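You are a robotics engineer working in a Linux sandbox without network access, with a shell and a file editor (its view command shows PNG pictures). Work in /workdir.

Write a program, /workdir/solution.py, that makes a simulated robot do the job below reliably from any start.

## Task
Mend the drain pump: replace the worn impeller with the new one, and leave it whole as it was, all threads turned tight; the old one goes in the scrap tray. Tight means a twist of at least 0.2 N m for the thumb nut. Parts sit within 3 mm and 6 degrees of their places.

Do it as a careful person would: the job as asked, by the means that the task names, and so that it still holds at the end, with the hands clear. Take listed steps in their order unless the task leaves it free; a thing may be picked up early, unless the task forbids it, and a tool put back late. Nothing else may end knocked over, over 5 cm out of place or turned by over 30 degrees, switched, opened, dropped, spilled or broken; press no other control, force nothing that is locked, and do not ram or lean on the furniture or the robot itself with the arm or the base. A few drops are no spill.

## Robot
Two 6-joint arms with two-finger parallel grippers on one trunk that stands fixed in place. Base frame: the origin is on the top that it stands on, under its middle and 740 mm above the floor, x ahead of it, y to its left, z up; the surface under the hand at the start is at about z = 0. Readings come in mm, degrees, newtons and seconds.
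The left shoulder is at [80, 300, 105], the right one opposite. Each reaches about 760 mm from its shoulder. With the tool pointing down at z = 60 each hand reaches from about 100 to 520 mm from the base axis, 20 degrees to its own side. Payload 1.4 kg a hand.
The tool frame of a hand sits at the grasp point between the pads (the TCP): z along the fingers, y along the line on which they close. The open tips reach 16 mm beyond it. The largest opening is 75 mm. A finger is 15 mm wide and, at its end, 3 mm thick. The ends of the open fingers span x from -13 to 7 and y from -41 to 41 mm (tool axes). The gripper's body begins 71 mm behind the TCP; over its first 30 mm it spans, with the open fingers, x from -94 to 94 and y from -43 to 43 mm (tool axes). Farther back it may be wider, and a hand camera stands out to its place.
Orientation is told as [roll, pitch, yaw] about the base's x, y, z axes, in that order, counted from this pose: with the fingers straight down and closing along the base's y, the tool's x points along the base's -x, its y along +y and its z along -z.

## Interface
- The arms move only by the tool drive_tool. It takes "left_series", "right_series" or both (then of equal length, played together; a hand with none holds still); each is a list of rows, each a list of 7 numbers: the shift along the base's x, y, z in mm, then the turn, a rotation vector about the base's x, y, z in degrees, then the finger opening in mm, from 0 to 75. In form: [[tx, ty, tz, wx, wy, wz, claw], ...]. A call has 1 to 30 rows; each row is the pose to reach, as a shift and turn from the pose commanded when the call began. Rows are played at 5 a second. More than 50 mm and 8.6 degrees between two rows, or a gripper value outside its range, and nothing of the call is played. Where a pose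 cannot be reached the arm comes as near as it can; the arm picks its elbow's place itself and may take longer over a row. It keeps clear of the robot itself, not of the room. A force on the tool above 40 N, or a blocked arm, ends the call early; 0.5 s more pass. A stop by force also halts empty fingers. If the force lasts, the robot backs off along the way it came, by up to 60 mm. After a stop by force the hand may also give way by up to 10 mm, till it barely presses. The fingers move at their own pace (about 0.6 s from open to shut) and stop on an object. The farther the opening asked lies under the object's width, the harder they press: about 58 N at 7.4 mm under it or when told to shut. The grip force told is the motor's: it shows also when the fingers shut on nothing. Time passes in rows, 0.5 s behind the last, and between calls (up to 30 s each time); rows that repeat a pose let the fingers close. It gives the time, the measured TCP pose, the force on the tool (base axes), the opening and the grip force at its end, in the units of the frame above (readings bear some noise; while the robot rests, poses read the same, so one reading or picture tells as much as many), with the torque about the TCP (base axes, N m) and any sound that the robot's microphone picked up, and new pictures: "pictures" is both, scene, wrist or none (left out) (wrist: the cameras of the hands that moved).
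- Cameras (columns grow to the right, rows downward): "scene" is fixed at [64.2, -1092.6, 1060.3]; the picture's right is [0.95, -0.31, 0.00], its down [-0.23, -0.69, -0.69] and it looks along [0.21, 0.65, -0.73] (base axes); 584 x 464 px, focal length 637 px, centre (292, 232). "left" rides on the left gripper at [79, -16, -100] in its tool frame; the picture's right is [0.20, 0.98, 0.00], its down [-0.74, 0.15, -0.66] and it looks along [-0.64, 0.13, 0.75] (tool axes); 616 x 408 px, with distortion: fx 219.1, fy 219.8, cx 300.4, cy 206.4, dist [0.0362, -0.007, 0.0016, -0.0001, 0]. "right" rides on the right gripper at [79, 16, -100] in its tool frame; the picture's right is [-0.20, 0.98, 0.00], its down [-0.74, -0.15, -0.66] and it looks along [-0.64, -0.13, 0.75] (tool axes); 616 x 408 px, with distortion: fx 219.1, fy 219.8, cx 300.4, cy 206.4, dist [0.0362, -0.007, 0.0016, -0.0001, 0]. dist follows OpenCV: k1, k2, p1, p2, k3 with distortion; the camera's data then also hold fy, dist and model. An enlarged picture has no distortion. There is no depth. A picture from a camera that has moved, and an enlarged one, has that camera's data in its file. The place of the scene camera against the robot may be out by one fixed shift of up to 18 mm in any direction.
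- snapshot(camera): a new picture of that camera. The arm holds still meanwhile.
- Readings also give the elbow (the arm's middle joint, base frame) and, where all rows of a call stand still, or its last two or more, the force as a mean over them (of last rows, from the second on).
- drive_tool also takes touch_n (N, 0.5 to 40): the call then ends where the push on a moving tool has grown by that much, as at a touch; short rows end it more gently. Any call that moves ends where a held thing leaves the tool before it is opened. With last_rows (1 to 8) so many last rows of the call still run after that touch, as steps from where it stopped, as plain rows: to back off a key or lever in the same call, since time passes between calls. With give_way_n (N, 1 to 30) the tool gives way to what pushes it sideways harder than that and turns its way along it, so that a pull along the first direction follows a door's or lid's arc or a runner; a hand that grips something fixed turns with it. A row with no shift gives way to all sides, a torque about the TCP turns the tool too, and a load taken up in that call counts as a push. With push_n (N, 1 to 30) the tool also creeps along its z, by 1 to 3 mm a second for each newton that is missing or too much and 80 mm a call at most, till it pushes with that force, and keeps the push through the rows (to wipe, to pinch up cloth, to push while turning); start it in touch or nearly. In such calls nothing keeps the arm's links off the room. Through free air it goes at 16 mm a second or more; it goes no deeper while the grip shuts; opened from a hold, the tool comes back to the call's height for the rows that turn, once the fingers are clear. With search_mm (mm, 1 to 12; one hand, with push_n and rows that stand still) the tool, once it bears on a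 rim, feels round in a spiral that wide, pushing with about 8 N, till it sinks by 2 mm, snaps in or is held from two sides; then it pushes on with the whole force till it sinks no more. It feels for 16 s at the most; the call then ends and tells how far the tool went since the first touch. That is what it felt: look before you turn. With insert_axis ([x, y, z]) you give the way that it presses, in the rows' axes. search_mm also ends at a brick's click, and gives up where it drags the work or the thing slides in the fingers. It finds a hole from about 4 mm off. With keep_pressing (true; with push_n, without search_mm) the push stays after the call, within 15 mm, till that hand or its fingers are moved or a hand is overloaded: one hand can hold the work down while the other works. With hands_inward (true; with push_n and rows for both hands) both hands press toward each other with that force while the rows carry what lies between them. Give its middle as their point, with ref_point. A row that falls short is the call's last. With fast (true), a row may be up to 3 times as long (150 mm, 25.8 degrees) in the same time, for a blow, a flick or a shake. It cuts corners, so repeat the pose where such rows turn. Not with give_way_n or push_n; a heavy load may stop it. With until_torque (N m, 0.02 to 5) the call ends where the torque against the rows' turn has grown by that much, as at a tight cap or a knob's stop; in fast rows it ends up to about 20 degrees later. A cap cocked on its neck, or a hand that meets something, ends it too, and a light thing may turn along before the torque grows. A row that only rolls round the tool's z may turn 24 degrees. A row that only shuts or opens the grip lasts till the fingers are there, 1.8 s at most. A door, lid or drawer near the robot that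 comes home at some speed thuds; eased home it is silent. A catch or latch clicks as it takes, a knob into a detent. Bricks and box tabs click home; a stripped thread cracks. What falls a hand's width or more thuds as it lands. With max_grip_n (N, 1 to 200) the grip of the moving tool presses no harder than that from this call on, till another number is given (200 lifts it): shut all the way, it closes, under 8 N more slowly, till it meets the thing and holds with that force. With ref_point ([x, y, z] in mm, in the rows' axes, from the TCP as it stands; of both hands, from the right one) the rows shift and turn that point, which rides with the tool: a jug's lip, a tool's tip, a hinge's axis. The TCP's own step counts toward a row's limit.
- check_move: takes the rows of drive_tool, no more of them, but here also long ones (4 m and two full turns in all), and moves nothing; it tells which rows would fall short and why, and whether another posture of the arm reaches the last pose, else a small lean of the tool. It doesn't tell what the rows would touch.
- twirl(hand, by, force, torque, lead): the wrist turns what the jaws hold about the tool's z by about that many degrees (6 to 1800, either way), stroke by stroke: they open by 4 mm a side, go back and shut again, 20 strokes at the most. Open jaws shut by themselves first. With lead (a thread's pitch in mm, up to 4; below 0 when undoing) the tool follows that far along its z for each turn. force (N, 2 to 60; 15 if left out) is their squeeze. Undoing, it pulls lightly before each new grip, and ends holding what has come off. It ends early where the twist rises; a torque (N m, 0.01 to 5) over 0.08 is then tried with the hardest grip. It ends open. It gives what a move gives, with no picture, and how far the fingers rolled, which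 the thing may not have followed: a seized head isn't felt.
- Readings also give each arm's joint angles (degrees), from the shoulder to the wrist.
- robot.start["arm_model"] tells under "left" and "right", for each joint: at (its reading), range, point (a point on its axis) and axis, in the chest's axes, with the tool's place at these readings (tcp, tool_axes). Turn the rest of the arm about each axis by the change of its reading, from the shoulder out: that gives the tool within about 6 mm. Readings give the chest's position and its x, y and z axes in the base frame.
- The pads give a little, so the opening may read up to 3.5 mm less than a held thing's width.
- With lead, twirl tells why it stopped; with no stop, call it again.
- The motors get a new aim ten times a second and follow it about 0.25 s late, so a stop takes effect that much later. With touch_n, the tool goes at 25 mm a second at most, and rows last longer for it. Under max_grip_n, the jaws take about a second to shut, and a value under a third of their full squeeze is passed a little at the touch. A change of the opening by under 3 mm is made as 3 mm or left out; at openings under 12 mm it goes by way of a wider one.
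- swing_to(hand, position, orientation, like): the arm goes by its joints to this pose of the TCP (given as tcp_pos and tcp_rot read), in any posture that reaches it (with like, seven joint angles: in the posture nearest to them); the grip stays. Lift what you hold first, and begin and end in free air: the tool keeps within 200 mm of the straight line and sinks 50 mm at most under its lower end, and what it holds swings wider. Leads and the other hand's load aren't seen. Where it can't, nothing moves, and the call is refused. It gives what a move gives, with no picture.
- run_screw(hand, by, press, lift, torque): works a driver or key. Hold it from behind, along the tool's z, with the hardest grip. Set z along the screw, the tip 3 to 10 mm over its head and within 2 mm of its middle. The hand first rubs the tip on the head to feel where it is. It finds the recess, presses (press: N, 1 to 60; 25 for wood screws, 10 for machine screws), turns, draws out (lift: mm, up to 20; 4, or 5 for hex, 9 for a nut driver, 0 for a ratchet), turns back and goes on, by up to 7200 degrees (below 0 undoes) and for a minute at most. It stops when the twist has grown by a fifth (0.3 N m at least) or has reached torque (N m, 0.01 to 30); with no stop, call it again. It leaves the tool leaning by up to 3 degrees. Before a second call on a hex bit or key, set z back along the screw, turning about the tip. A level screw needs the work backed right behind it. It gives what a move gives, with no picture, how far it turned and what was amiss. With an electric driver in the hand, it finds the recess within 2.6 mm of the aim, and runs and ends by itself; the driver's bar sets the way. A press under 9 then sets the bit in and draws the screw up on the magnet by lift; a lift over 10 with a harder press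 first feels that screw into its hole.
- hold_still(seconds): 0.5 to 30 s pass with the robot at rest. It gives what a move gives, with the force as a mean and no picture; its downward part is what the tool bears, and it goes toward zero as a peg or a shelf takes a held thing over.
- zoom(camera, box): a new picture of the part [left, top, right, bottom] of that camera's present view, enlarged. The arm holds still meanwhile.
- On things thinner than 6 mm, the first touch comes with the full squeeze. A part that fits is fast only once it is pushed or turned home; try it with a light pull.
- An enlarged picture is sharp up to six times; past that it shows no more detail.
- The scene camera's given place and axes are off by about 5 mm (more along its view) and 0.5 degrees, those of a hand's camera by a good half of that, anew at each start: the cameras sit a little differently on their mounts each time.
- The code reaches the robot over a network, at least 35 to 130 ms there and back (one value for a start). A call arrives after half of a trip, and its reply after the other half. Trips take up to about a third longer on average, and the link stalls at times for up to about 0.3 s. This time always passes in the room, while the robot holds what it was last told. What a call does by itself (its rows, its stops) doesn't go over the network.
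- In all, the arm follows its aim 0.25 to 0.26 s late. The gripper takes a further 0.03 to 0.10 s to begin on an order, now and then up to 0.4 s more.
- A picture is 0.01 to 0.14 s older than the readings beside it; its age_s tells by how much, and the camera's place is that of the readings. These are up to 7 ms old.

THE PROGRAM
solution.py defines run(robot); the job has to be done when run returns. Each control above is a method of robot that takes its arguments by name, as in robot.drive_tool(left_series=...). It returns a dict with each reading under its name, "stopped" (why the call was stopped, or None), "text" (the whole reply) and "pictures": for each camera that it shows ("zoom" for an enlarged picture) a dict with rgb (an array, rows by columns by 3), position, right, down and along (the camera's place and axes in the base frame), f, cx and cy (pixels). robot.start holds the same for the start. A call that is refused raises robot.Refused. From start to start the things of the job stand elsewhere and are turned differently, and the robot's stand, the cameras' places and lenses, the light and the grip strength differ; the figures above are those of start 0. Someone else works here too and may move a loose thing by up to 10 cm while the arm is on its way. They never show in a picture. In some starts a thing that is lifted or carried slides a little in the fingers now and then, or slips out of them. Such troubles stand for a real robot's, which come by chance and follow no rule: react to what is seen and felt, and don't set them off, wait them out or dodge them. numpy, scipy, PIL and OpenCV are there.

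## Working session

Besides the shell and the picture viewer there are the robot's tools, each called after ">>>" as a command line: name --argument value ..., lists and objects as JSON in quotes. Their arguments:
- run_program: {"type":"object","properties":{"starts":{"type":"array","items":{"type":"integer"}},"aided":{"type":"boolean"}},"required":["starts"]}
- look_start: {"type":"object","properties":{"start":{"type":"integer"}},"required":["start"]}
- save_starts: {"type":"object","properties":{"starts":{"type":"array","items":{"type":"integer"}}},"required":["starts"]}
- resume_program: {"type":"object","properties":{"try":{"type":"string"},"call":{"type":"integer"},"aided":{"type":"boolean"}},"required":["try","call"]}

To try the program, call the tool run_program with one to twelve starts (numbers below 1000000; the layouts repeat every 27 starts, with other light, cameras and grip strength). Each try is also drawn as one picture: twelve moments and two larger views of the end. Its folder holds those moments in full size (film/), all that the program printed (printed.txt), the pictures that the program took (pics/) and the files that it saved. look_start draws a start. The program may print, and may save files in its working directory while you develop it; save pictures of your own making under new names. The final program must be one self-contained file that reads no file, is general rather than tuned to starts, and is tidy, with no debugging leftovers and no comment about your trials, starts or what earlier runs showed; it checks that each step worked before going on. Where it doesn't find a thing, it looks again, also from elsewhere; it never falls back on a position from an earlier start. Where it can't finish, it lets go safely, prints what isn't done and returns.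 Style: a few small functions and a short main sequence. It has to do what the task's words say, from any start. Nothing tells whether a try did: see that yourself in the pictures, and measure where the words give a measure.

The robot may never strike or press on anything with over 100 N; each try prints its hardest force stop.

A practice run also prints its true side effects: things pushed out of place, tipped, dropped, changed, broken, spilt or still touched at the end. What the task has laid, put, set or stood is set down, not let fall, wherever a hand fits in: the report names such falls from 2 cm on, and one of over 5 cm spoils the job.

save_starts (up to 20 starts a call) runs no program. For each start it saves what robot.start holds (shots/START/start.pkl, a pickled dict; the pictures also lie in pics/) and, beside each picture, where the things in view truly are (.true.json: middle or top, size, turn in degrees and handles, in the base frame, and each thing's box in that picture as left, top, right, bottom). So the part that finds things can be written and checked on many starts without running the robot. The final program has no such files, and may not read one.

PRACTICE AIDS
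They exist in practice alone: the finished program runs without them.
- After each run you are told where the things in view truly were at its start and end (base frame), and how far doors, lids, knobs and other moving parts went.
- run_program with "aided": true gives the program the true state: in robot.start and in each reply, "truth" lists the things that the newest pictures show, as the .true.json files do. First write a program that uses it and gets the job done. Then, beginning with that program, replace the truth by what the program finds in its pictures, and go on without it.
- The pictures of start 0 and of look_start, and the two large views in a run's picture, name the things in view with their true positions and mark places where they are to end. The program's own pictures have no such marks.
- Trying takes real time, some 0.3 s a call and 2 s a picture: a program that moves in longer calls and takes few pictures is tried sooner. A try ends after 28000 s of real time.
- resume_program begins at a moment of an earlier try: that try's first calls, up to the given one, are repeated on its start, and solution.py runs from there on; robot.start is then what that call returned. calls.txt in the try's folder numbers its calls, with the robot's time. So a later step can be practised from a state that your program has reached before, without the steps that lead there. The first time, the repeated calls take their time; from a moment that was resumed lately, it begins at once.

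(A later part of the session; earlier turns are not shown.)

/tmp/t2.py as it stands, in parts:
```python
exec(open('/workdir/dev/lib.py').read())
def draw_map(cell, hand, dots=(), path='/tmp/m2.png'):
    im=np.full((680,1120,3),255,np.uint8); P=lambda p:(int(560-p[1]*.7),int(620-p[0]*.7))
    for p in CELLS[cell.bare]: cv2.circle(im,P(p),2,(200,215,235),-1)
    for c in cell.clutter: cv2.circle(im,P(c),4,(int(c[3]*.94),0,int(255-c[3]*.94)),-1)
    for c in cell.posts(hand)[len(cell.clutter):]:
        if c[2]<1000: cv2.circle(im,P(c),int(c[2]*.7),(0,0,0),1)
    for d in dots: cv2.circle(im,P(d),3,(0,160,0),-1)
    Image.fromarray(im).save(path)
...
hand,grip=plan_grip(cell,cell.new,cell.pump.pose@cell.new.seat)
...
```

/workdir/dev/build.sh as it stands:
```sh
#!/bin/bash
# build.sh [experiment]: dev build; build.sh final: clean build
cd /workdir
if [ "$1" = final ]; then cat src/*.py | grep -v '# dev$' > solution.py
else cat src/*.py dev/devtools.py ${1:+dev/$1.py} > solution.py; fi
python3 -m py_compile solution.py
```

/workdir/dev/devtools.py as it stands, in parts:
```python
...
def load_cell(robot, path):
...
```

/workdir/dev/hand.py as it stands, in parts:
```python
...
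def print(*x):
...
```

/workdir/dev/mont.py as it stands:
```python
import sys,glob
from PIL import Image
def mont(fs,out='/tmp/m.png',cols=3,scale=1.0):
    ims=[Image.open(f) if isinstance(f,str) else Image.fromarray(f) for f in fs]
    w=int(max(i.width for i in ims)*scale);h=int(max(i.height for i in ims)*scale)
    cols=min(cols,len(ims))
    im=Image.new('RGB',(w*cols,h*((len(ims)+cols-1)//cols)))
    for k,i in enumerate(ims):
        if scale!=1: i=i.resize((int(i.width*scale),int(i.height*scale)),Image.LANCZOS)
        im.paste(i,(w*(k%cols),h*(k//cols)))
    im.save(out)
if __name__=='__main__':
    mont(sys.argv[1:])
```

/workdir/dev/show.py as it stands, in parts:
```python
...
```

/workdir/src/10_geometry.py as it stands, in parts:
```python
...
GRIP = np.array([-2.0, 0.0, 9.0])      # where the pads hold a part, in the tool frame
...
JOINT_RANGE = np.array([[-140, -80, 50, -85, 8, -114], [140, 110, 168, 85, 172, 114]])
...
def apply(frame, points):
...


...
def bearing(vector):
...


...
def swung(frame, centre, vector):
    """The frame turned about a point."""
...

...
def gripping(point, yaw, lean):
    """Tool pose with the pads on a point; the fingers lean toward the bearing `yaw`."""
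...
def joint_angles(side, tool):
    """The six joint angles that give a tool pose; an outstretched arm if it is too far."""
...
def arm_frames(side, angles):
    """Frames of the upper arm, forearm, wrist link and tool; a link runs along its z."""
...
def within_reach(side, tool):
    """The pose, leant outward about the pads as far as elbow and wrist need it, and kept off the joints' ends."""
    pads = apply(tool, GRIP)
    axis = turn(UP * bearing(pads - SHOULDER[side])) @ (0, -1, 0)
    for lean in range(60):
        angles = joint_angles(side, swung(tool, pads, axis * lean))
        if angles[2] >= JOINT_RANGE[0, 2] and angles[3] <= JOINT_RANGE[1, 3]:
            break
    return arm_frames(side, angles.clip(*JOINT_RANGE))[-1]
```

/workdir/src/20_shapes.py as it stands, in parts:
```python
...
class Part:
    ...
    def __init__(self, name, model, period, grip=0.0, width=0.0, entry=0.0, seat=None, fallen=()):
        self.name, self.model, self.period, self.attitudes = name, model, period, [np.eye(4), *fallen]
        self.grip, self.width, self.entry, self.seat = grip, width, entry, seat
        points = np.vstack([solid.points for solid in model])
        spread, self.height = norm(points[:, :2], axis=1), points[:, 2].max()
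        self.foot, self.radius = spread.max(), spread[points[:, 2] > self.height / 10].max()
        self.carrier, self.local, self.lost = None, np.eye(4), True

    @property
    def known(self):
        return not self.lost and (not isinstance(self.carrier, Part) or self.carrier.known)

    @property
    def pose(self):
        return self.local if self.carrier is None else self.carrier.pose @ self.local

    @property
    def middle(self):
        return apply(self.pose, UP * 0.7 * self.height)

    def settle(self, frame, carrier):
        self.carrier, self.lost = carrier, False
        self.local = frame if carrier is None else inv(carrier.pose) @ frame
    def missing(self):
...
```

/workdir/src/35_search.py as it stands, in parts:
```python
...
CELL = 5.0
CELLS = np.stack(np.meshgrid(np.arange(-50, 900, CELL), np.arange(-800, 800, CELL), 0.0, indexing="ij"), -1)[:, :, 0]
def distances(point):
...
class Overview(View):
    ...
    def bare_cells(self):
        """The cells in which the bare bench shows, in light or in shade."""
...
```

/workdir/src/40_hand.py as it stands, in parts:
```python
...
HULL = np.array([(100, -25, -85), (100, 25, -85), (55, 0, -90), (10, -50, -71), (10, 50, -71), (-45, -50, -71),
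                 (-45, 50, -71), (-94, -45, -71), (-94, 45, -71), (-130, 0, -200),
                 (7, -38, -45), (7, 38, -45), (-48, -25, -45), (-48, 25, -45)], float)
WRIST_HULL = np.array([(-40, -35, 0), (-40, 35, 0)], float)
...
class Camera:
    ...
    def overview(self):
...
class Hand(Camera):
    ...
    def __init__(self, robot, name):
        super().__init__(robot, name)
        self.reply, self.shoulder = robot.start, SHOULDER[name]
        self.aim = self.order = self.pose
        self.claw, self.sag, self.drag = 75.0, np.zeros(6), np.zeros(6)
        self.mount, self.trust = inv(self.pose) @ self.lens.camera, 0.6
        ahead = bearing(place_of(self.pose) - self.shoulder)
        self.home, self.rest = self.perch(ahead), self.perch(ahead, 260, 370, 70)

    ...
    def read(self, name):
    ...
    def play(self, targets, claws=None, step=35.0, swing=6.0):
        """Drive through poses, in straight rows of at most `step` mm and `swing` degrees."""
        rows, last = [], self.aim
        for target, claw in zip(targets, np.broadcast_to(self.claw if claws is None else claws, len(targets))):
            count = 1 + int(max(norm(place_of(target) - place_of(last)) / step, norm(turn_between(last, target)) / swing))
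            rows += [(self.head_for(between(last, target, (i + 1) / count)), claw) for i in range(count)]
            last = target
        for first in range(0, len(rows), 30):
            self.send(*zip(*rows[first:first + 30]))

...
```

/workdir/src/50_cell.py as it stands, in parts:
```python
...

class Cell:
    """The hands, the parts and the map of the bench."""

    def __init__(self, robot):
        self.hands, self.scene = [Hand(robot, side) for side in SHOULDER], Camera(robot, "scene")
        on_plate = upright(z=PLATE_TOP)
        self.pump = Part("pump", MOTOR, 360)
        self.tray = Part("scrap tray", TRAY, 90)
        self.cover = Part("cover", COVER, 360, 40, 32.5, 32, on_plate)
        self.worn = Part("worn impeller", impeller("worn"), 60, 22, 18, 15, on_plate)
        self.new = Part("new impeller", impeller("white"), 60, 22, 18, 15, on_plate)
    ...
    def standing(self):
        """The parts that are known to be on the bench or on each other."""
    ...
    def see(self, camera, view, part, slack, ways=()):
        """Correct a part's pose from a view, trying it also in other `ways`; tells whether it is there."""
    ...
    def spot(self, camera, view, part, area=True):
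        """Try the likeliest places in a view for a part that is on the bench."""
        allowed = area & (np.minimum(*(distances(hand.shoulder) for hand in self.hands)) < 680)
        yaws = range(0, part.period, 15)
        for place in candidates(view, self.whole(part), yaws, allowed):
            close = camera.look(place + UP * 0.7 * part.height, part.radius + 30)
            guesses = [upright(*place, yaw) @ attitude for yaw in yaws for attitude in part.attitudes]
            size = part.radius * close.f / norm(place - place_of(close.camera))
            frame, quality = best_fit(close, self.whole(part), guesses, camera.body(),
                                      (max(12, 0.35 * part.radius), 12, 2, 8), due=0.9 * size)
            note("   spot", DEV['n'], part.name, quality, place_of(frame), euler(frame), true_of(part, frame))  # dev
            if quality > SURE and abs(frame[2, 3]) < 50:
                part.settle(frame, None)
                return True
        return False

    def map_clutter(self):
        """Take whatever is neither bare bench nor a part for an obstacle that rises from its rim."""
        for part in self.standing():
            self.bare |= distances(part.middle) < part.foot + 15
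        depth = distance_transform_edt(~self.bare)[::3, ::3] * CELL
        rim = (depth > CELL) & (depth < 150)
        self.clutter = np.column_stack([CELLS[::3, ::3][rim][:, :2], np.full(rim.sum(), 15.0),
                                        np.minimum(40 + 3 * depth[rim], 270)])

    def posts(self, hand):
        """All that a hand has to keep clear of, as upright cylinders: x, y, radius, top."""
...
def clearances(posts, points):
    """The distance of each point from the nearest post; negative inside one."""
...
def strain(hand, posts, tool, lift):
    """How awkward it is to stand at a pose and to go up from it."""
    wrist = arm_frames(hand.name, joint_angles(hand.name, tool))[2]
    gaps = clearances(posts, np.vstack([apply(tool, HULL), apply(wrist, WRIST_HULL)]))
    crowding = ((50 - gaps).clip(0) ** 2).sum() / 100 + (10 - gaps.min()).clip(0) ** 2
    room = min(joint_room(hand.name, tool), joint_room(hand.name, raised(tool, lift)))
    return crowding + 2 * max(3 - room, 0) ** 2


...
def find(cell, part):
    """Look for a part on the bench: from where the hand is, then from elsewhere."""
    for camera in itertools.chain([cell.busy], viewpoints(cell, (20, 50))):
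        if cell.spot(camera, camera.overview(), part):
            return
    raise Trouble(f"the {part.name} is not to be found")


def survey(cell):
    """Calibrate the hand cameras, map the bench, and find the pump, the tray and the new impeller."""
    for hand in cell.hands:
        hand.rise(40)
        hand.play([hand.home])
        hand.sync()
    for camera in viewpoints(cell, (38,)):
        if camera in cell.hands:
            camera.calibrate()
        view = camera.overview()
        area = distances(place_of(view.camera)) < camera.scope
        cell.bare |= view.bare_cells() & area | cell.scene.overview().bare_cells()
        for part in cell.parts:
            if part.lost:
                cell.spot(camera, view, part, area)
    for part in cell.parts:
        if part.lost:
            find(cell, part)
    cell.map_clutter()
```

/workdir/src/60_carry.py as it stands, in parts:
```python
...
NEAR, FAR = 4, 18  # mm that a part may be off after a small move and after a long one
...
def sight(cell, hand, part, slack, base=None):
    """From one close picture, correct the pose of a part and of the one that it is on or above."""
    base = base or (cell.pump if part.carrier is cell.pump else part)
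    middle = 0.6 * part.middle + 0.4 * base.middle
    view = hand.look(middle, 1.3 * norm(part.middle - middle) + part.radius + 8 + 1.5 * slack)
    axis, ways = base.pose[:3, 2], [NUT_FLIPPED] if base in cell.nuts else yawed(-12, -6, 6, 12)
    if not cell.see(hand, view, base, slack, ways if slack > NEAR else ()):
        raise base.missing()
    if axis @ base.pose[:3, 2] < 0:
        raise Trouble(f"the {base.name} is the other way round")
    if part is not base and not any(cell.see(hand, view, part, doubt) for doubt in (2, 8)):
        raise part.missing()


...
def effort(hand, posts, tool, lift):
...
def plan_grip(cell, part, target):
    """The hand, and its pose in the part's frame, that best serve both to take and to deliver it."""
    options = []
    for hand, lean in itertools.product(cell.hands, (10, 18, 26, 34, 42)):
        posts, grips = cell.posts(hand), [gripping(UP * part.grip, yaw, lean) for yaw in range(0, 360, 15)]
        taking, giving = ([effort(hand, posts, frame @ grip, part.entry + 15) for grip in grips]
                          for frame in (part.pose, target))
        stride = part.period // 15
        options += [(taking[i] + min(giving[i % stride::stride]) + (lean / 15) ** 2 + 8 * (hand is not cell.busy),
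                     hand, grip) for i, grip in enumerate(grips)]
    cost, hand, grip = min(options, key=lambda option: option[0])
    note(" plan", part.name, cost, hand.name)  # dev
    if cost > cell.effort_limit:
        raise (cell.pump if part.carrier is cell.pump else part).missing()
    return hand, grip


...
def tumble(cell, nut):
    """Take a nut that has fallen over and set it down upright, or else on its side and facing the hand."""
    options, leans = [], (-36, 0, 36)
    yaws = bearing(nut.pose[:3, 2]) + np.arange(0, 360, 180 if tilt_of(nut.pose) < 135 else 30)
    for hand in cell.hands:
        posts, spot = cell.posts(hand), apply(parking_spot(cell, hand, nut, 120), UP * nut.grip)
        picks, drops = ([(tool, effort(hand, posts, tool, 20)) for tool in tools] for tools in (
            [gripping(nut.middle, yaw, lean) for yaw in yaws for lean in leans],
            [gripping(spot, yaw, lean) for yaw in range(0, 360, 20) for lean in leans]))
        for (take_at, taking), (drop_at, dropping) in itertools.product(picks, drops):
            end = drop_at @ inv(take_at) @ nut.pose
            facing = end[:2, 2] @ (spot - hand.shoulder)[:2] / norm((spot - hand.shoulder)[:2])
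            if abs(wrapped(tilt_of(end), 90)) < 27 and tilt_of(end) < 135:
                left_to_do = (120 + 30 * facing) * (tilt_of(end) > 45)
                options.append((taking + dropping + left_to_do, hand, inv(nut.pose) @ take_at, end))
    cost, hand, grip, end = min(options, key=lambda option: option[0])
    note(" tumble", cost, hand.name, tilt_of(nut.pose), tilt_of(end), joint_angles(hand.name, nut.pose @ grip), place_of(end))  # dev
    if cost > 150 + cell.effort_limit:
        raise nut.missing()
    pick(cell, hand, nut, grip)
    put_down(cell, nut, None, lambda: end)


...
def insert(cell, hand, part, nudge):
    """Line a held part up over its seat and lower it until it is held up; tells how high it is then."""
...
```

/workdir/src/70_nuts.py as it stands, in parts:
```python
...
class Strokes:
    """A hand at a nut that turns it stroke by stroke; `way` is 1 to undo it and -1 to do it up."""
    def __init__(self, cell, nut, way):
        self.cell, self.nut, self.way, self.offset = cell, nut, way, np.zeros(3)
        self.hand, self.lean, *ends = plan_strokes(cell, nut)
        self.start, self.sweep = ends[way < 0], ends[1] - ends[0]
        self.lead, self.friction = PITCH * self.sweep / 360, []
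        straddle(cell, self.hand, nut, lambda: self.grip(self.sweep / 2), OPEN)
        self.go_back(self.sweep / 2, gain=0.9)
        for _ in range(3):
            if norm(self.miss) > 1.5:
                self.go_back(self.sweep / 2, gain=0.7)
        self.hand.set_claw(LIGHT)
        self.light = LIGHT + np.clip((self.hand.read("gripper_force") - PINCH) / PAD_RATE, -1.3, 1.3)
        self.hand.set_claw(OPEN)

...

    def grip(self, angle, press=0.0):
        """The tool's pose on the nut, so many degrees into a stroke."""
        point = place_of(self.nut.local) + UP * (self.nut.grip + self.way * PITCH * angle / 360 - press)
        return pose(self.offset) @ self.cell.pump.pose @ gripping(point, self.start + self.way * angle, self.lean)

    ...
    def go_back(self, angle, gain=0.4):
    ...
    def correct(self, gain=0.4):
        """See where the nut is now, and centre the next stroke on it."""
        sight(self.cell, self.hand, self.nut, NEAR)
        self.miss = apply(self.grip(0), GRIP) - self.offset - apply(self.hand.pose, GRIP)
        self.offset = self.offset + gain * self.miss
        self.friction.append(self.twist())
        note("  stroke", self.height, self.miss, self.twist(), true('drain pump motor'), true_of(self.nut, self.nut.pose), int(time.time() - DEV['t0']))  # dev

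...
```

```bash
cd /workdir && python3 - <<'E'
import sys
sys.path.insert(0,'dev'); from ed import *
sub('10_geometry','''    for lean in range(60):
        angles = joint_angles(side, swung(tool, pads, axis * lean))
        if angles[2] >= JOINT_RANGE[0, 2] and angles[3] <= JOINT_RANGE[1, 3]:
            break
    return arm_frames(side, angles.clip(*JOINT_RANGE))[-1]
''','''    options = []
    for lean in range(60):
        angles = joint_angles(side, swung(tool, pads, axis * lean))
        excess = abs(angles - angles.clip(*JOINT_RANGE))
        options.append((excess @ (1, 1, 2, 1, 1, 0.5) + 0.3 * lean, angles.clip(*JOINT_RANGE)))
        if not excess[2:4].any():
            break
    return arm_frames(side, min(options, key=lambda option: option[0])[1])[-1]
''')
# wider second look
sub('60_carry','''    if not cell.see(hand, view, base, slack, ways if slack > NEAR else ()):
        raise base.missing()
''','''    if not (slack <= NEAR and cell.see(hand, view, base, slack) or cell.see(hand, view, base, max(slack, 12), ways)):
        raise base.missing()
''')
# offset follows the lag only
sub('70_nuts','''        """See where the nut is now, and centre the next stroke on it."""
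        sight(self.cell, self.hand, self.nut, NEAR)
        self.miss = apply(self.grip(0), GRIP) - self.offset - apply(self.hand.pose, GRIP)
        self.offset = self.offset + gain * self.miss
''','''        """Allow for the arm's lag, and see where the nut is now."""
        self.offset = self.offset + gain * self.miss
        sight(self.cell, self.hand, self.nut, NEAR)
''')
sub('70_nuts','''    def grip(self, angle, press=0.0):
''','''    @property
    def miss(self):
        """How far the hand has to go to be on the nut at the start of a stroke."""
        return apply(self.grip(0), GRIP) - self.offset - apply(self.hand.pose, GRIP)

    def grip(self, angle, press=0.0):
''')
sub('70_nuts','''                self.go_back(self.sweep / 2, gain=0.7)
''','''                self.go_back(30, gain=0.7)
''')
# map
sub('50_cell','''    def map_clutter(self):
        """Take whatever is neither bare bench nor a part for an obstacle that rises from its rim."""
        for part in self.standing():
            self.bare |= distances(part.middle) < part.foot + 15
        depth = distance_transform_edt(~self.bare)[::3, ::3] * CELL
''','''    def update_map(self):
        """Take whatever is neither bare bench nor a part nor the robot for an obstacle that rises from its rim."""
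        self.bare |= self.scene.overview().bare_cells()
        for part in self.standing():
            self.bare |= distances(part.middle) < part.foot + 15
        depth = distance_transform_edt(~(self.bare | ROBOT_GROUND))[::3, ::3] * CELL
''')
sub('50_cell','''

class Cell:''','''ROBOT_GROUND = (abs(CELLS) < (115, 430, 1)).all(-1)  # holds only the robot's posts and their flat feet


class Cell:''')
sub('50_cell','''        if cell.spot(camera, camera.overview(), part):
            return
''','''        cell.update_map()
        if cell.spot(camera, camera.overview(), part):
            return
''')
sub('50_cell','''        cell.bare |= view.bare_cells() & area | cell.scene.overview().bare_cells()
        for part in cell.parts:
            if part.lost:
                cell.spot(camera, view, part, area)
    for part in cell.parts:
        if part.lost:
            find(cell, part)
    cell.map_clutter()
''','''        cell.bare |= view.bare_cells() & area
        for part in cell.parts:
            if part.lost:
                cell.spot(camera, view, part, area)
        cell.update_map()
''')
E
grep -n "map_clutter" -r src dev/*.py; sed -n '/^def persist/,/^def empty/p' src/80_main.py
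```

```text
def persist(cell, step, part):
    """Do a step; after trouble, back off, find out where things are and try again."""
    for attempt in range(TRIES):
        cell.effort_limit = AWKWARD * (1 + attempt / 2)
        try:
            if attempt:
                back_off(cell)
            for other in cell.parts:
                if other.lost:
                    recover(cell, other)
            save_cell(cell)  # dev
            note("STEP", step.__name__, part.name, "call", DEV['calls'], int(time.time() - DEV['t0']))  # dev
            return step(cell, part)
        except Trouble as trouble:
            note("TROUBLE", trouble)  # dev
            reason = trouble
    raise reason


def empty_hand(cell):
```

```bash
cd /workdir && python3 - <<'E'
import sys
sys.path.insert(0,'dev'); from ed import *
sub('50_cell','''        cell.update_map()
        if cell.spot(camera, camera.overview(), part):
            return
''','''        cell.spot(camera, camera.overview(), part)
        cell.update_map()
        if not part.lost:
            return
''')
sub('50_cell','''                part.settle(frame, None)
                return True
        return False
''','''                return part.settle(frame, None)
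''')
sub('40_hand','''        self.aim = self.order = self.pose
        self.claw, self.sag''','''        self.aim = self.order = self.goal = self.pose
        self.snags = []  # postures in which things have gone wrong
        self.claw, self.sag''')
sub('40_hand','''        rows, last = [], self.aim
''','''        rows, last, self.goal = [], self.aim, targets[-1]
''')
sub('50_cell','''    wrist = arm_frames(hand.name, joint_angles(hand.name, tool))[2]
    gaps = clearances(posts, np.vstack([apply(tool, HULL), apply(wrist, WRIST_HULL)]))
''','''    angles = joint_angles(hand.name, tool)
    gaps = clearances(posts, np.vstack([apply(tool, HULL), apply(arm_frames(hand.name, angles)[2], WRIST_HULL)]))
''')
sub('50_cell','''    return crowding + 2 * max(3 - room, 0) ** 2
''','''    return crowding + 2 * max(3 - room, 0) ** 2 + sum(25 for snag in hand.snags if abs(angles - snag).max() < 20)
''')
sub('80_main','''            reason = trouble
''','''            reason = trouble
            if attempt:
                cell.busy.snags.append(joint_angles(cell.busy.name, cell.busy.goal))
''')
sub('80_main','attempt / 2','attempt / 5')
E
cat > /tmp/t4.py <<'E'
exec(open('/workdir/dev/lib.py').read())
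exec(open('/tmp/t2.py').read().split('cell=load_cell')[0].split('\n',1)[1])
cell=load_cell(None,'/workdir/runs/041_start5/cell0752.pkl')
nut=[n for n in cell.nuts if n.carrier is None][0]; print(nut.middle,nut.pose[:3,2]); hand=cell.hands[1]; posts=cell.posts(hand)
for dy in (0,90,180,270):
  for lean in (-36,-18,0,18,36,42):
    t=gripping(nut.middle,bearing(nut.pose[:3,2])+dy,lean); a=joint_angles('right',t)
    print(dy,lean,round(effort(hand,posts,t,20)),a,clearances(posts,apply(t,HULL)).min().round())
draw_map(cell,hand,path='/tmp/m2.png')
E
python3 /tmp/t4.py; python3 dev/show.py 041_start5 film/11 $(grep 'spot' runs/041_start5/log.txt | tail -1 | awk '{printf "fit%03d",$2}')
```

```text
[ 459.6 -746.3   17. ] [ 0.9 -0.5 -0. ]
0 -36 3572 [-44.2  82.8  14.5 117.4  79.9 -14.2] -10.0
0 -18 3563 [-45.3  78.5  14.5 104.2  84.4 -17.6] -10.0
0 0 3597 [-46.8  75.   14.5  90.5  90.  -20. ] -11.0
0 18 3541 [-48.7  73.   14.5  75.7  96.6 -20.9] -10.0
0 36 841 [-50.8  57.3  47.1  42.1 103.9 -19.8] -11.0
0 42 580 [-51.6  50.6  62.3  27.8 106.3 -19. ] -10.0
90 -36 3079 [ -35.1   78.8   14.5   80.8   54.4 -100.2] 4.0
90 -18 3377 [ -39.3   75.3   14.5   86.2   72.4 -103.1] -7.0
90 0 3519 [ -44.3   73.7   14.5   91.8   90.  -107.5] -10.0
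90 18 3651 [ -49.4   74.1   14.5   98.5  106.6 -113.6] -13.0
90 36 3703 [ -54.    76.4   14.5  107.5  121.5 -122.5] -13.0
90 42 3753 [ -55.4   77.5   14.5  111.3  126.  -126.3] -13.0
180 -36 4830 [-54.2  43.7  83.4  20.1 105.7 157.3] -9.0
180 -18 4681 [-52.   56.3  49.7  57.6  97.6 155.9] -11.0
180 0 4907 [-49.7  73.   14.5  92.5  90.  157.1] -10.0
180 18 5688 [-47.7  74.8  14.5 107.6  83.7 160.1] -14.0
180 36 6510 [-46.   78.1  14.5 121.8  78.9 164.3] -13.0
180 42 6860 [-45.5  79.5  14.5 126.5  77.6 165.9] -13.0
270 -36 3684 [-59.3  81.3  14.5 105.5 119.7  51.8] -12.0
270 -18 3672 [-56.   77.2  14.5  97.3 105.6  59.5] -12.0
270 0 3703 [-51.8  74.5  14.5  91.   90.   65. ] -13.0
270 18 3480 [-46.9  73.4  14.5  85.8  73.1  69. ] -9.0
270 36 3309 [-41.8  74.1  14.5  80.8  55.4  71.7] -6.0
270 42 3066 [-40.1  74.8  14.5  79.   49.4  72.3] 5.0
```

View /tmp/m.png

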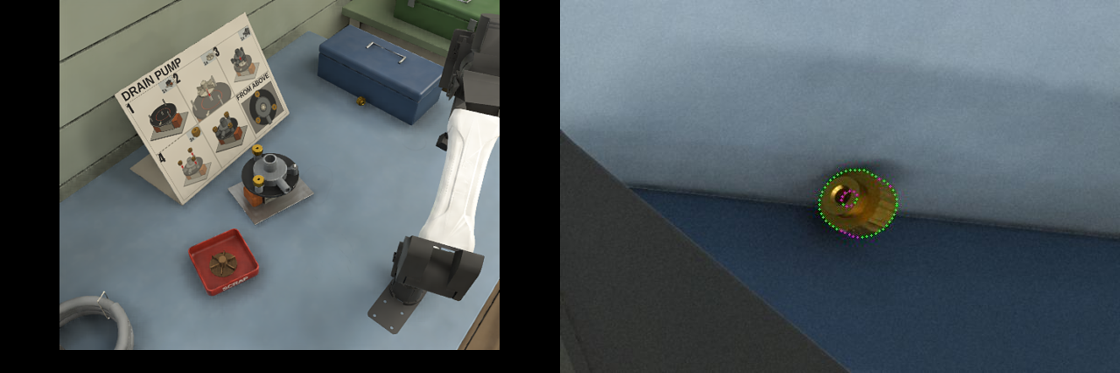

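```bash
cd /workdir && python3 - <<'E'
import sys
sys.path.insert(0,'dev'); from ed import *
sub('60_carry','''    if not (slack <= NEAR and cell.see(hand, view, base, slack) or cell.see(hand, view, base, max(slack, 12), ways)):
''','''    if not any(cell.see(hand, view, base, doubt, ways if doubt > NEAR else ()) for doubt in sorted({slack, FAR})):
''')
sub('60_carry','(-36, 0, 36)','(-36, 0, 36, 42)')
E
dev/build.sh
python3 /tmp/t3.py | head -1
```

```text
now 0 0 [(98, 18, 17), (179, 11, 14), (201, 10, 10), (175, 10, 15), (104, 10, 9), (175, 10, 11), (162, 9, 6), (102, 9, 1)]
```

>>> run_program --starts '[144,79,147,166,167,168,169,170,171,172,173,174]' --aided true

```text
start 144: the program ran to its end; ended at 1263 s after 821 calls; force stops 0; side effects: none; picture: runs/042_start144/film.png
truly, at the start (base frame, mm): drain pump motor middle [210.0, -64.0, 51.0], turned -57.0 degrees; new impeller middle [433.0, -3.0, 12.0], turned -50.0 degrees; pump cover middle [207.0, -66.0, 96.0], turned -57.0 degrees; thumb nut middle [256.0, -33.0, 99.0], turned -57.0 degrees; thumb nut middle [159.0, -39.0, 99.0], turned -57.0 degrees; thumb nut middle [213.0, -120.0, 99.0], turned -57.0 degrees; pump scrap top [379.0, 191.0, 4.0], turned -116.0 degrees; scrap tray middle [379.0, 191.0, 14.0], turned -116.0 degrees; coiled drain hose middle [410.0, 460.0, 39.0], turned -90.0 degrees; leaflet middle [630.0, -126.0, 133.0], turned -79.0 degrees; tool case middle [420.0, -580.0, 58.0], turned -2.0 degrees
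truly, at the end (base frame, mm): drain pump motor middle [210.0, -65.0, 51.0], turned -55.0 degrees; new impeller middle [211.0, -65.0, 82.0], turned -115.0 degrees; pump cover middle [207.0, -67.0, 96.0], turned -55.0 degrees; thumb nut middle [215.0, -120.0, 99.0], turned -21.0 degrees; thumb nut middle [160.0, -41.0, 99.0], turned -166.0 degrees; thumb nut middle [257.0, -33.0, 99.0], turned -19.0 degrees; worn impeller middle [380.0, 186.0, 16.0], turned 3.0 degrees; pump scrap top [379.0, 191.0, 4.0], turned -116.0 degrees; coiled drain hose middle [410.0, 460.0, 39.0], turned -90.0 degrees; scrap tray middle [379.0, 191.0, 14.0], turned -116.0 degrees; tool case middle [420.0, -580.0, 58.0], turned -2.0 degrees

start 79: the program ran to its end; ended at 1258 s after 863 calls; force stops 0; side effects: none; picture: runs/042_start79/film.png
truly, at the start (base frame, mm): drain pump motor middle [386.0, -293.0, 51.0], turned -60.0 degrees; new impeller middle [188.0, -411.0, 12.0], turned -53.0 degrees; pump cover middle [383.0, -295.0, 96.0], turned -60.0 degrees; thumb nut middle [435.0, -265.0, 99.0], turned -60.0 degrees; thumb nut middle [338.0, -265.0, 99.0], turned -60.0 degrees; thumb nut middle [386.0, -349.0, 99.0], turned -60.0 degrees; pump scrap top [361.0, -79.0, 4.0], turned -109.0 degrees; coiled drain hose middle [360.0, 210.0, 39.0], turned -90.0 degrees; tool case middle [370.0, -830.0, 58.0], turned -2.0 degrees; scrap tray middle [361.0, -79.0, 14.0], turned -109.0 degrees
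truly, at the end (base frame, mm): drain pump motor middle [386.0, -292.0, 51.0], turned -62.0 degrees; new impeller middle [386.0, -291.0, 82.0], turned 58.0 degrees; pump cover middle [383.0, -293.0, 96.0], turned -62.0 degrees; thumb nut middle [435.0, -265.0, 99.0], turned -154.0 degrees; thumb nut middle [338.0, -262.0, 99.0], turned -169.0 degrees; thumb nut middle [384.0, -348.0, 99.0], turned -104.0 degrees; worn impeller middle [366.0, -77.0, 16.0], turned -49.0 degrees; pump scrap top [361.0, -79.0, 4.0], turned -109.0 degrees; coiled drain hose middle [360.0, 210.0, 39.0], turned -90.0 degrees

start 147: the program ran to its end; ended at 1258 s after 813 calls; force stops 0; side effects: none; picture: runs/042_start147/film.png
truly, at the start (base frame, mm): drain pump motor middle [240.0, -88.0, 51.0], turned -55.0 degrees; new impeller middle [366.0, -333.0, 12.0], turned -79.0 degrees; pump cover middle [237.0, -90.0, 96.0], turned -55.0 degrees; thumb nut middle [286.0, -56.0, 99.0], turned -55.0 degrees; thumb nut middle [189.0, -64.0, 99.0], turned -55.0 degrees; thumb nut middle [245.0, -144.0, 99.0], turned -55.0 degrees; pump scrap top [475.0, -25.0, 4.0], turned -69.0 degrees; coiled drain hose middle [460.0, 410.0, 39.0], turned -90.0 degrees; scrap tray middle [475.0, -25.0, 14.0], turned -69.0 degrees; leaflet middle [692.0, -130.0, 133.0], turned -96.0 degrees; tool case middle [470.0, -630.0, 58.0], turned -2.0 degrees
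truly, at the end (base frame, mm): drain pump motor middle [237.0, -88.0, 51.0], turned -58.0 degrees; new impeller middle [236.0, -88.0, 82.0], turned 2.0 degrees; pump cover middle [233.0, -89.0, 96.0], turned -58.0 degrees; thumb nut middle [187.0, -61.0, 99.0], turned -142.0 degrees; thumb nut middle [239.0, -144.0, 99.0], turned -55.0 degrees; worn impeller middle [475.0, -27.0, 16.0], turned -39.0 degrees; pump scrap top [475.0, -25.0, 4.0], turned -69.0 degrees; coiled drain hose middle [460.0, 410.0, 39.0], turned -90.0 degrees

start 166: the program ran to its end; ended at 1168 s after 798 calls; force stops 0; side effects: none; picture: runs/042_start166/film.png
truly, at the start (base frame, mm): drain pump motor middle [215.0, -66.0, 51.0], turned -72.0 degrees; new impeller middle [215.0, -278.0, 12.0], turned -96.0 degrees; pump cover middle [211.0, -67.0, 96.0], turned -72.0 degrees; thumb nut middle [268.0, -49.0, 99.0], turned -72.0 degrees; thumb nut middle [173.0, -28.0, 99.0], turned -72.0 degrees; thumb nut middle [203.0, -121.0, 99.0], turned -72.0 degrees; worn impeller middle [215.0, -66.0, 82.0], turned -72.0 degrees; pump scrap top [402.0, -202.0, 4.0], turned 113.0 degrees; coiled drain hose middle [460.0, 310.0, 39.0], turned -90.0 degrees; scrap tray middle [402.0, -202.0, 14.0], turned 113.0 degrees; leaflet middle [681.0, -319.0, 133.0], turned -89.0 degrees; tool case middle [470.0, -730.0, 58.0], turned -2.0 degrees
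truly, at the end (base frame, mm): drain pump motor middle [213.0, -68.0, 51.0], turned -71.0 degrees; new impeller middle [213.0, -68.0, 82.0], turned -71.0 degrees; pump cover middle [209.0, -69.0, 96.0], turned -72.0 degrees; thumb nut middle [266.0, -50.0, 99.0], turned 39.0 degrees; thumb nut middle [171.0, -31.0, 99.0], turned -108.0 degrees; thumb nut middle [202.0, -123.0, 99.0], turned 162.0 degrees; worn impeller middle [402.0, -200.0, 16.0], turned -96.0 degrees; pump scrap top [402.0, -202.0, 4.0], turned 113.0 degrees; coiled drain hose middle [460.0, 310.0, 39.0], turned -90.0 degrees; scrap tray middle [402.0, -202.0, 14.0], turned 113.0 degrees

start 167: the program ran to its end; ended at 1225 s after 801 calls; force stops 0; side effects: none; picture: runs/042_start167/film.png
truly, at the start (base frame, mm): drain pump motor middle [456.0, -315.0, 51.0], turned -105.0 degrees; new impeller middle [245.0, -280.0, 12.0], turned 28.0 degrees; pump cover middle [452.0, -314.0, 96.0], turned -105.0 degrees; thumb nut middle [510.0, -330.0, 99.0], turned -105.0 degrees; thumb nut middle [441.0, -261.0, 99.0], turned -105.0 degrees; thumb nut middle [416.0, -355.0, 99.0], turned -104.0 degrees; pump scrap top [395.0, -99.0, 4.0], turned -111.0 degrees; coiled drain hose middle [460.0, 210.0, 39.0], turned -90.0 degrees; tool case middle [470.0, -830.0, 58.0], turned -2.0 degrees; scrap tray middle [395.0, -99.0, 14.0], turned -111.0 degrees
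truly, at the end (base frame, mm): drain pump motor middle [457.0, -315.0, 51.0], turned -103.0 degrees; new impeller middle [457.0, -315.0, 82.0], turned -43.0 degrees; pump cover middle [453.0, -313.0, 96.0], turned -103.0 degrees; thumb nut middle [511.0, -327.0, 99.0], turned -16.0 degrees; thumb nut middle [440.0, -261.0, 99.0], turned -153.0 degrees; thumb nut middle [418.0, -356.0, 99.0], turned -54.0 degrees; worn impeller middle [395.0, -95.0, 16.0], turned -51.0 degrees; pump scrap top [395.0, -99.0, 4.0], turned -111.0 degrees; coiled drain hose middle [460.0, 210.0, 39.0], turned -90.0 degrees

start 168: the program ran to its end; ended at 1248 s after 877 calls; force stops 0; side effects: none; picture: runs/042_start168/film.png
truly, at the start (base frame, mm): drain pump motor middle [455.0, -342.0, 51.0], turned -77.0 degrees; new impeller middle [282.0, -441.0, 12.0], turned 29.0 degrees; pump cover middle [452.0, -343.0, 96.0], turned -77.0 degrees; thumb nut middle [510.0, -329.0, 99.0], turned -77.0 degrees; thumb nut middle [417.0, -301.0, 99.0], turned -77.0 degrees; thumb nut middle [439.0, -396.0, 99.0], turned -77.0 degrees; pump scrap top [387.0, -143.0, 4.0], turned -62.0 degrees; coiled drain hose middle [460.0, 210.0, 39.0], turned -90.0 degrees; tool case middle [470.0, -830.0, 58.0], turned -2.0 degrees
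truly, at the end (base frame, mm): drain pump motor middle [457.0, -340.0, 51.0], turned -78.0 degrees; new impeller middle [457.0, -340.0, 82.0], turned 102.0 degrees; pump cover middle [453.0, -341.0, 96.0], turned -78.0 degrees; thumb nut middle [512.0, -329.0, 99.0], turned 179.0 degrees; thumb nut middle [419.0, -299.0, 99.0], turned 128.0 degrees; thumb nut middle [440.0, -394.0, 99.0], turned 161.0 degrees; worn impeller middle [391.0, -139.0, 16.0], turned -32.0 degrees; pump scrap top [387.0, -143.0, 4.0], turned -62.0 degrees; coiled drain hose middle [460.0, 210.0, 39.0], turned -90.0 degrees

start 169: the program ran to its end; ended at 438 s after 566 calls; force stops 0; side effects: none; picture: runs/042_start169/film.png
truly, at the start (base frame, mm): drain pump motor middle [379.0, -368.0, 51.0], turned -144.0 degrees; new impeller middle [382.0, -564.0, 12.0], turned -25.0 degrees; pump cover middle [377.0, -365.0, 96.0], turned -144.0 degrees; thumb nut middle [412.0, -413.0, 99.0], turned -144.0 degrees; thumb nut middle [402.0, -317.0, 99.0], turned -144.0 degrees; thumb nut middle [324.0, -374.0, 99.0], turned -144.0 degrees; pump scrap top [285.0, -120.0, 4.0], turned -104.0 degrees; coiled drain hose middle [460.0, 210.0, 39.0], turned -90.0 degrees; tool case middle [470.0, -830.0, 58.0], turned -2.0 degrees; scrap tray middle [285.0, -120.0, 14.0], turned -104.0 degrees
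truly, at the end (base frame, mm): drain pump motor middle [379.0, -368.0, 51.0], turned -144.0 degrees; pump cover middle [377.0, -365.0, 96.0], turned -144.0 degrees; thumb nut middle [412.0, -413.0, 99.0], turned -144.0 degrees; thumb nut middle [402.0, -317.0, 99.0], turned -144.0 degrees; thumb nut middle [324.0, -374.0, 99.0], turned -144.0 degrees; pump scrap top [285.0, -120.0, 4.0], turned -104.0 degrees; coiled drain hose middle [460.0, 210.0, 39.0], turned -90.0 degrees
Gave up: the new impeller is not to be found. Not done: study the cover, park the thumb nut, park the thumb nut, park the thumb nut, park the cover, scrap the worn impeller, mount the new impeller, mount the cover, mount the thumb nut, mount the thumb nut, mount the thumb nut, scrap the worn impeller

start 170: the program ran to its end; ended at 1153 s after 779 calls; force stops 0; side effects: none; picture: runs/042_start170/film.png
truly, at the start (base frame, mm): drain pump motor middle [290.0, -397.0, 51.0], turned -130.0 degrees; new impeller middle [457.0, -404.0, 12.0], turned 27.0 degrees; pump cover middle [287.0, -395.0, 96.0], turned -130.0 degrees; thumb nut middle [333.0, -433.0, 99.0], turned -130.0 degrees; thumb nut middle [300.0, -342.0, 99.0], turned -130.0 degrees; thumb nut middle [237.0, -416.0, 99.0], turned -130.0 degrees; pump scrap top [344.0, -122.0, 4.0], turned -88.0 degrees; coiled drain hose middle [410.0, 210.0, 39.0], turned -90.0 degrees; tool case middle [420.0, -830.0, 58.0], turned -2.0 degrees; scrap tray middle [344.0, -122.0, 14.0], turned -88.0 degrees
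truly, at the end (base frame, mm): drain pump motor middle [292.0, -400.0, 51.0], turned -128.0 degrees; new impeller middle [292.0, -400.0, 82.0], turned 52.0 degrees; pump cover middle [290.0, -397.0, 96.0], turned -128.0 degrees; thumb nut middle [336.0, -434.0, 99.0], turned -46.0 degrees; thumb nut middle [300.0, -344.0, 99.0], turned -54.0 degrees; thumb nut middle [240.0, -421.0, 99.0], turned -62.0 degrees; worn impeller middle [345.0, -120.0, 16.0], turned -59.0 degrees; pump scrap top [344.0, -122.0, 4.0], turned -88.0 degrees; coiled drain hose middle [410.0, 210.0, 39.0], turned -90.0 degrees

start 171: the program ran to its end; ended at 1130 s after 771 calls; force stops 0; side effects: none; picture: runs/042_start171/film.png
truly, at the start (base frame, mm): drain pump motor middle [210.0, -64.0, 51.0], turned -57.0 degrees; new impeller middle [433.0, -3.0, 12.0], turned -50.0 degrees; pump cover middle [207.0, -66.0, 96.0], turned -57.0 degrees; thumb nut middle [256.0, -33.0, 99.0], turned -57.0 degrees; thumb nut middle [159.0, -39.0, 99.0], turned -57.0 degrees; thumb nut middle [213.0, -120.0, 99.0], turned -57.0 degrees; pump scrap top [379.0, 191.0, 4.0], turned -116.0 degrees; scrap tray middle [379.0, 191.0, 14.0], turned -116.0 degrees; coiled drain hose middle [410.0, 460.0, 39.0], turned -90.0 degrees; leaflet middle [630.0, -126.0, 133.0], turned -79.0 degrees; tool case middle [420.0, -580.0, 58.0], turned -2.0 degrees
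truly, at the end (base frame, mm): drain pump motor middle [207.0, -67.0, 51.0], turned -59.0 degrees; new impeller middle [208.0, -67.0, 82.0], turned -118.0 degrees; pump cover middle [204.0, -69.0, 96.0], turned -59.0 degrees; thumb nut middle [255.0, -38.0, 99.0], turned -107.0 degrees; thumb nut middle [158.0, -40.0, 99.0], turned -57.0 degrees; thumb nut middle [209.0, -123.0, 99.0], turned -179.0 degrees; worn impeller middle [381.0, 189.0, 16.0], turned 3.0 degrees; pump scrap top [379.0, 191.0, 4.0], turned -116.0 degrees; coiled drain hose middle [410.0, 460.0, 39.0], turned -90.0 degrees; scrap tray middle [379.0, 191.0, 14.0], turned -116.0 degrees; tool case middle [420.0, -580.0, 58.0], turned -2.0 degrees

start 172: the program ran to its end; ended at 1306 s after 759 calls; force stops 0; side effects: none; picture: runs/042_start172/film.png
truly, at the start (base frame, mm): drain pump motor middle [302.0, 135.0, 51.0], turned 21.0 degrees; new impeller middle [458.0, 190.0, 12.0], turned 178.0 degrees; pump cover middle [304.0, 132.0, 96.0], turned 21.0 degrees; thumb nut middle [282.0, 187.0, 99.0], turned 21.0 degrees; thumb nut middle [267.0, 91.0, 99.0], turned 21.0 degrees; thumb nut middle [358.0, 127.0, 99.0], turned 21.0 degrees; pump scrap top [224.0, -88.0, 4.0], turned -29.0 degrees; leaflet middle [379.0, 359.0, 133.0], turned -2.0 degrees; scrap tray middle [224.0, -88.0, 14.0], turned -29.0 degrees
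truly, at the end (base frame, mm): drain pump motor middle [294.0, 135.0, 51.0], turned 47.0 degrees; new impeller middle [458.0, 190.0, 12.0], turned 178.0 degrees; pump cover middle [297.0, 132.0, 96.0], turned 47.0 degrees; thumb nut middle [406.0, 232.0, 9.0], turned -22.0 degrees; thumb nut middle [172.0, 53.0, 9.0], turned -56.0 degrees; thumb nut middle [296.0, 7.0, 9.0], turned -139.0 degrees; pump scrap top [224.0, -88.0, 4.0], turned -29.0 degrees; leaflet middle [379.0, 359.0, 133.0], turned -2.0 degrees; scrap tray middle [224.0, -88.0, 14.0], turned -29.0 degrees
Gave up: the pump is not to be found. Not done: park the cover, scrap the worn impeller, mount the new impeller, mount the cover, mount the thumb nut, mount the thumb nut, mount the thumb nut, scrap the worn impeller

start 173: the program ran to its end; ended at 1326 s after 1028 calls; force stops 0; side effects: none; picture: runs/042_start173/film.png
truly, at the start (base frame, mm): drain pump motor middle [389.0, -287.0, 51.0], turned -89.0 degrees; new impeller middle [415.0, -478.0, 12.0], turned -22.0 degrees; pump cover middle [385.0, -287.0, 96.0], turned -89.0 degrees; thumb nut middle [445.0, -286.0, 99.0], turned -89.0 degrees; thumb nut middle [360.0, -239.0, 99.0], turned -89.0 degrees; thumb nut middle [361.0, -336.0, 99.0], turned -89.0 degrees; worn impeller middle [389.0, -287.0, 82.0], turned -89.0 degrees; pump scrap top [365.0, -61.0, 4.0], turned -81.0 degrees; coiled drain hose middle [460.0, 210.0, 39.0], turned -90.0 degrees; scrap tray middle [365.0, -61.0, 14.0], turned -81.0 degrees; leaflet middle [708.0, -359.0, 133.0], turned -94.0 degrees
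truly, at the end (base frame, mm): drain pump motor middle [385.0, -285.0, 51.0], turned -90.0 degrees; new impeller middle [385.0, -285.0, 82.0], turned 30.0 degrees; pump cover middle [381.0, -286.0, 96.0], turned -90.0 degrees; thumb nut middle [441.0, -285.0, 99.0], turned -148.0 degrees; thumb nut middle [356.0, -237.0, 99.0], turned -165.0 degrees; thumb nut middle [357.0, -334.0, 99.0], turned 97.0 degrees; worn impeller middle [371.0, -61.0, 16.0], turned -51.0 degrees; pump scrap top [365.0, -61.0, 4.0], turned -81.0 degrees; coiled drain hose middle [460.0, 210.0, 39.0], turned -90.0 degrees; scrap tray middle [365.0, -61.0, 14.0], turned -81.0 degrees

start 174: the program ran to its end; ended at 1231 s after 768 calls; force stops 0; side effects: none; picture: runs/042_start174/film.png
truly, at the start (base frame, mm): drain pump motor middle [240.0, -88.0, 51.0], turned -55.0 degrees; new impeller middle [366.0, -333.0, 12.0], turned -79.0 degrees; pump cover middle [237.0, -90.0, 96.0], turned -55.0 degrees; thumb nut middle [286.0, -56.0, 99.0], turned -55.0 degrees; thumb nut middle [189.0, -64.0, 99.0], turned -55.0 degrees; thumb nut middle [245.0, -144.0, 99.0], turned -55.0 degrees; pump scrap top [475.0, -25.0, 4.0], turned -69.0 degrees; coiled drain hose middle [460.0, 410.0, 39.0], turned -90.0 degrees; scrap tray middle [475.0, -25.0, 14.0], turned -69.0 degrees; leaflet middle [692.0, -130.0, 133.0], turned -96.0 degrees; tool case middle [470.0, -630.0, 58.0], turned -2.0 degrees
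truly, at the end (base frame, mm): drain pump motor middle [237.0, -88.0, 51.0], turned -58.0 degrees; pump cover middle [234.0, -90.0, 96.0], turned -58.0 degrees; thumb nut middle [187.0, -62.0, 99.0], turned -24.0 degrees; thumb nut middle [239.0, -144.0, 99.0], turned -105.0 degrees; worn impeller middle [472.0, -25.0, 16.0], turned -40.0 degrees; pump scrap top [475.0, -25.0, 4.0], turned -69.0 degrees; coiled drain hose middle [460.0, 410.0, 39.0], turned -90.0 degrees
```

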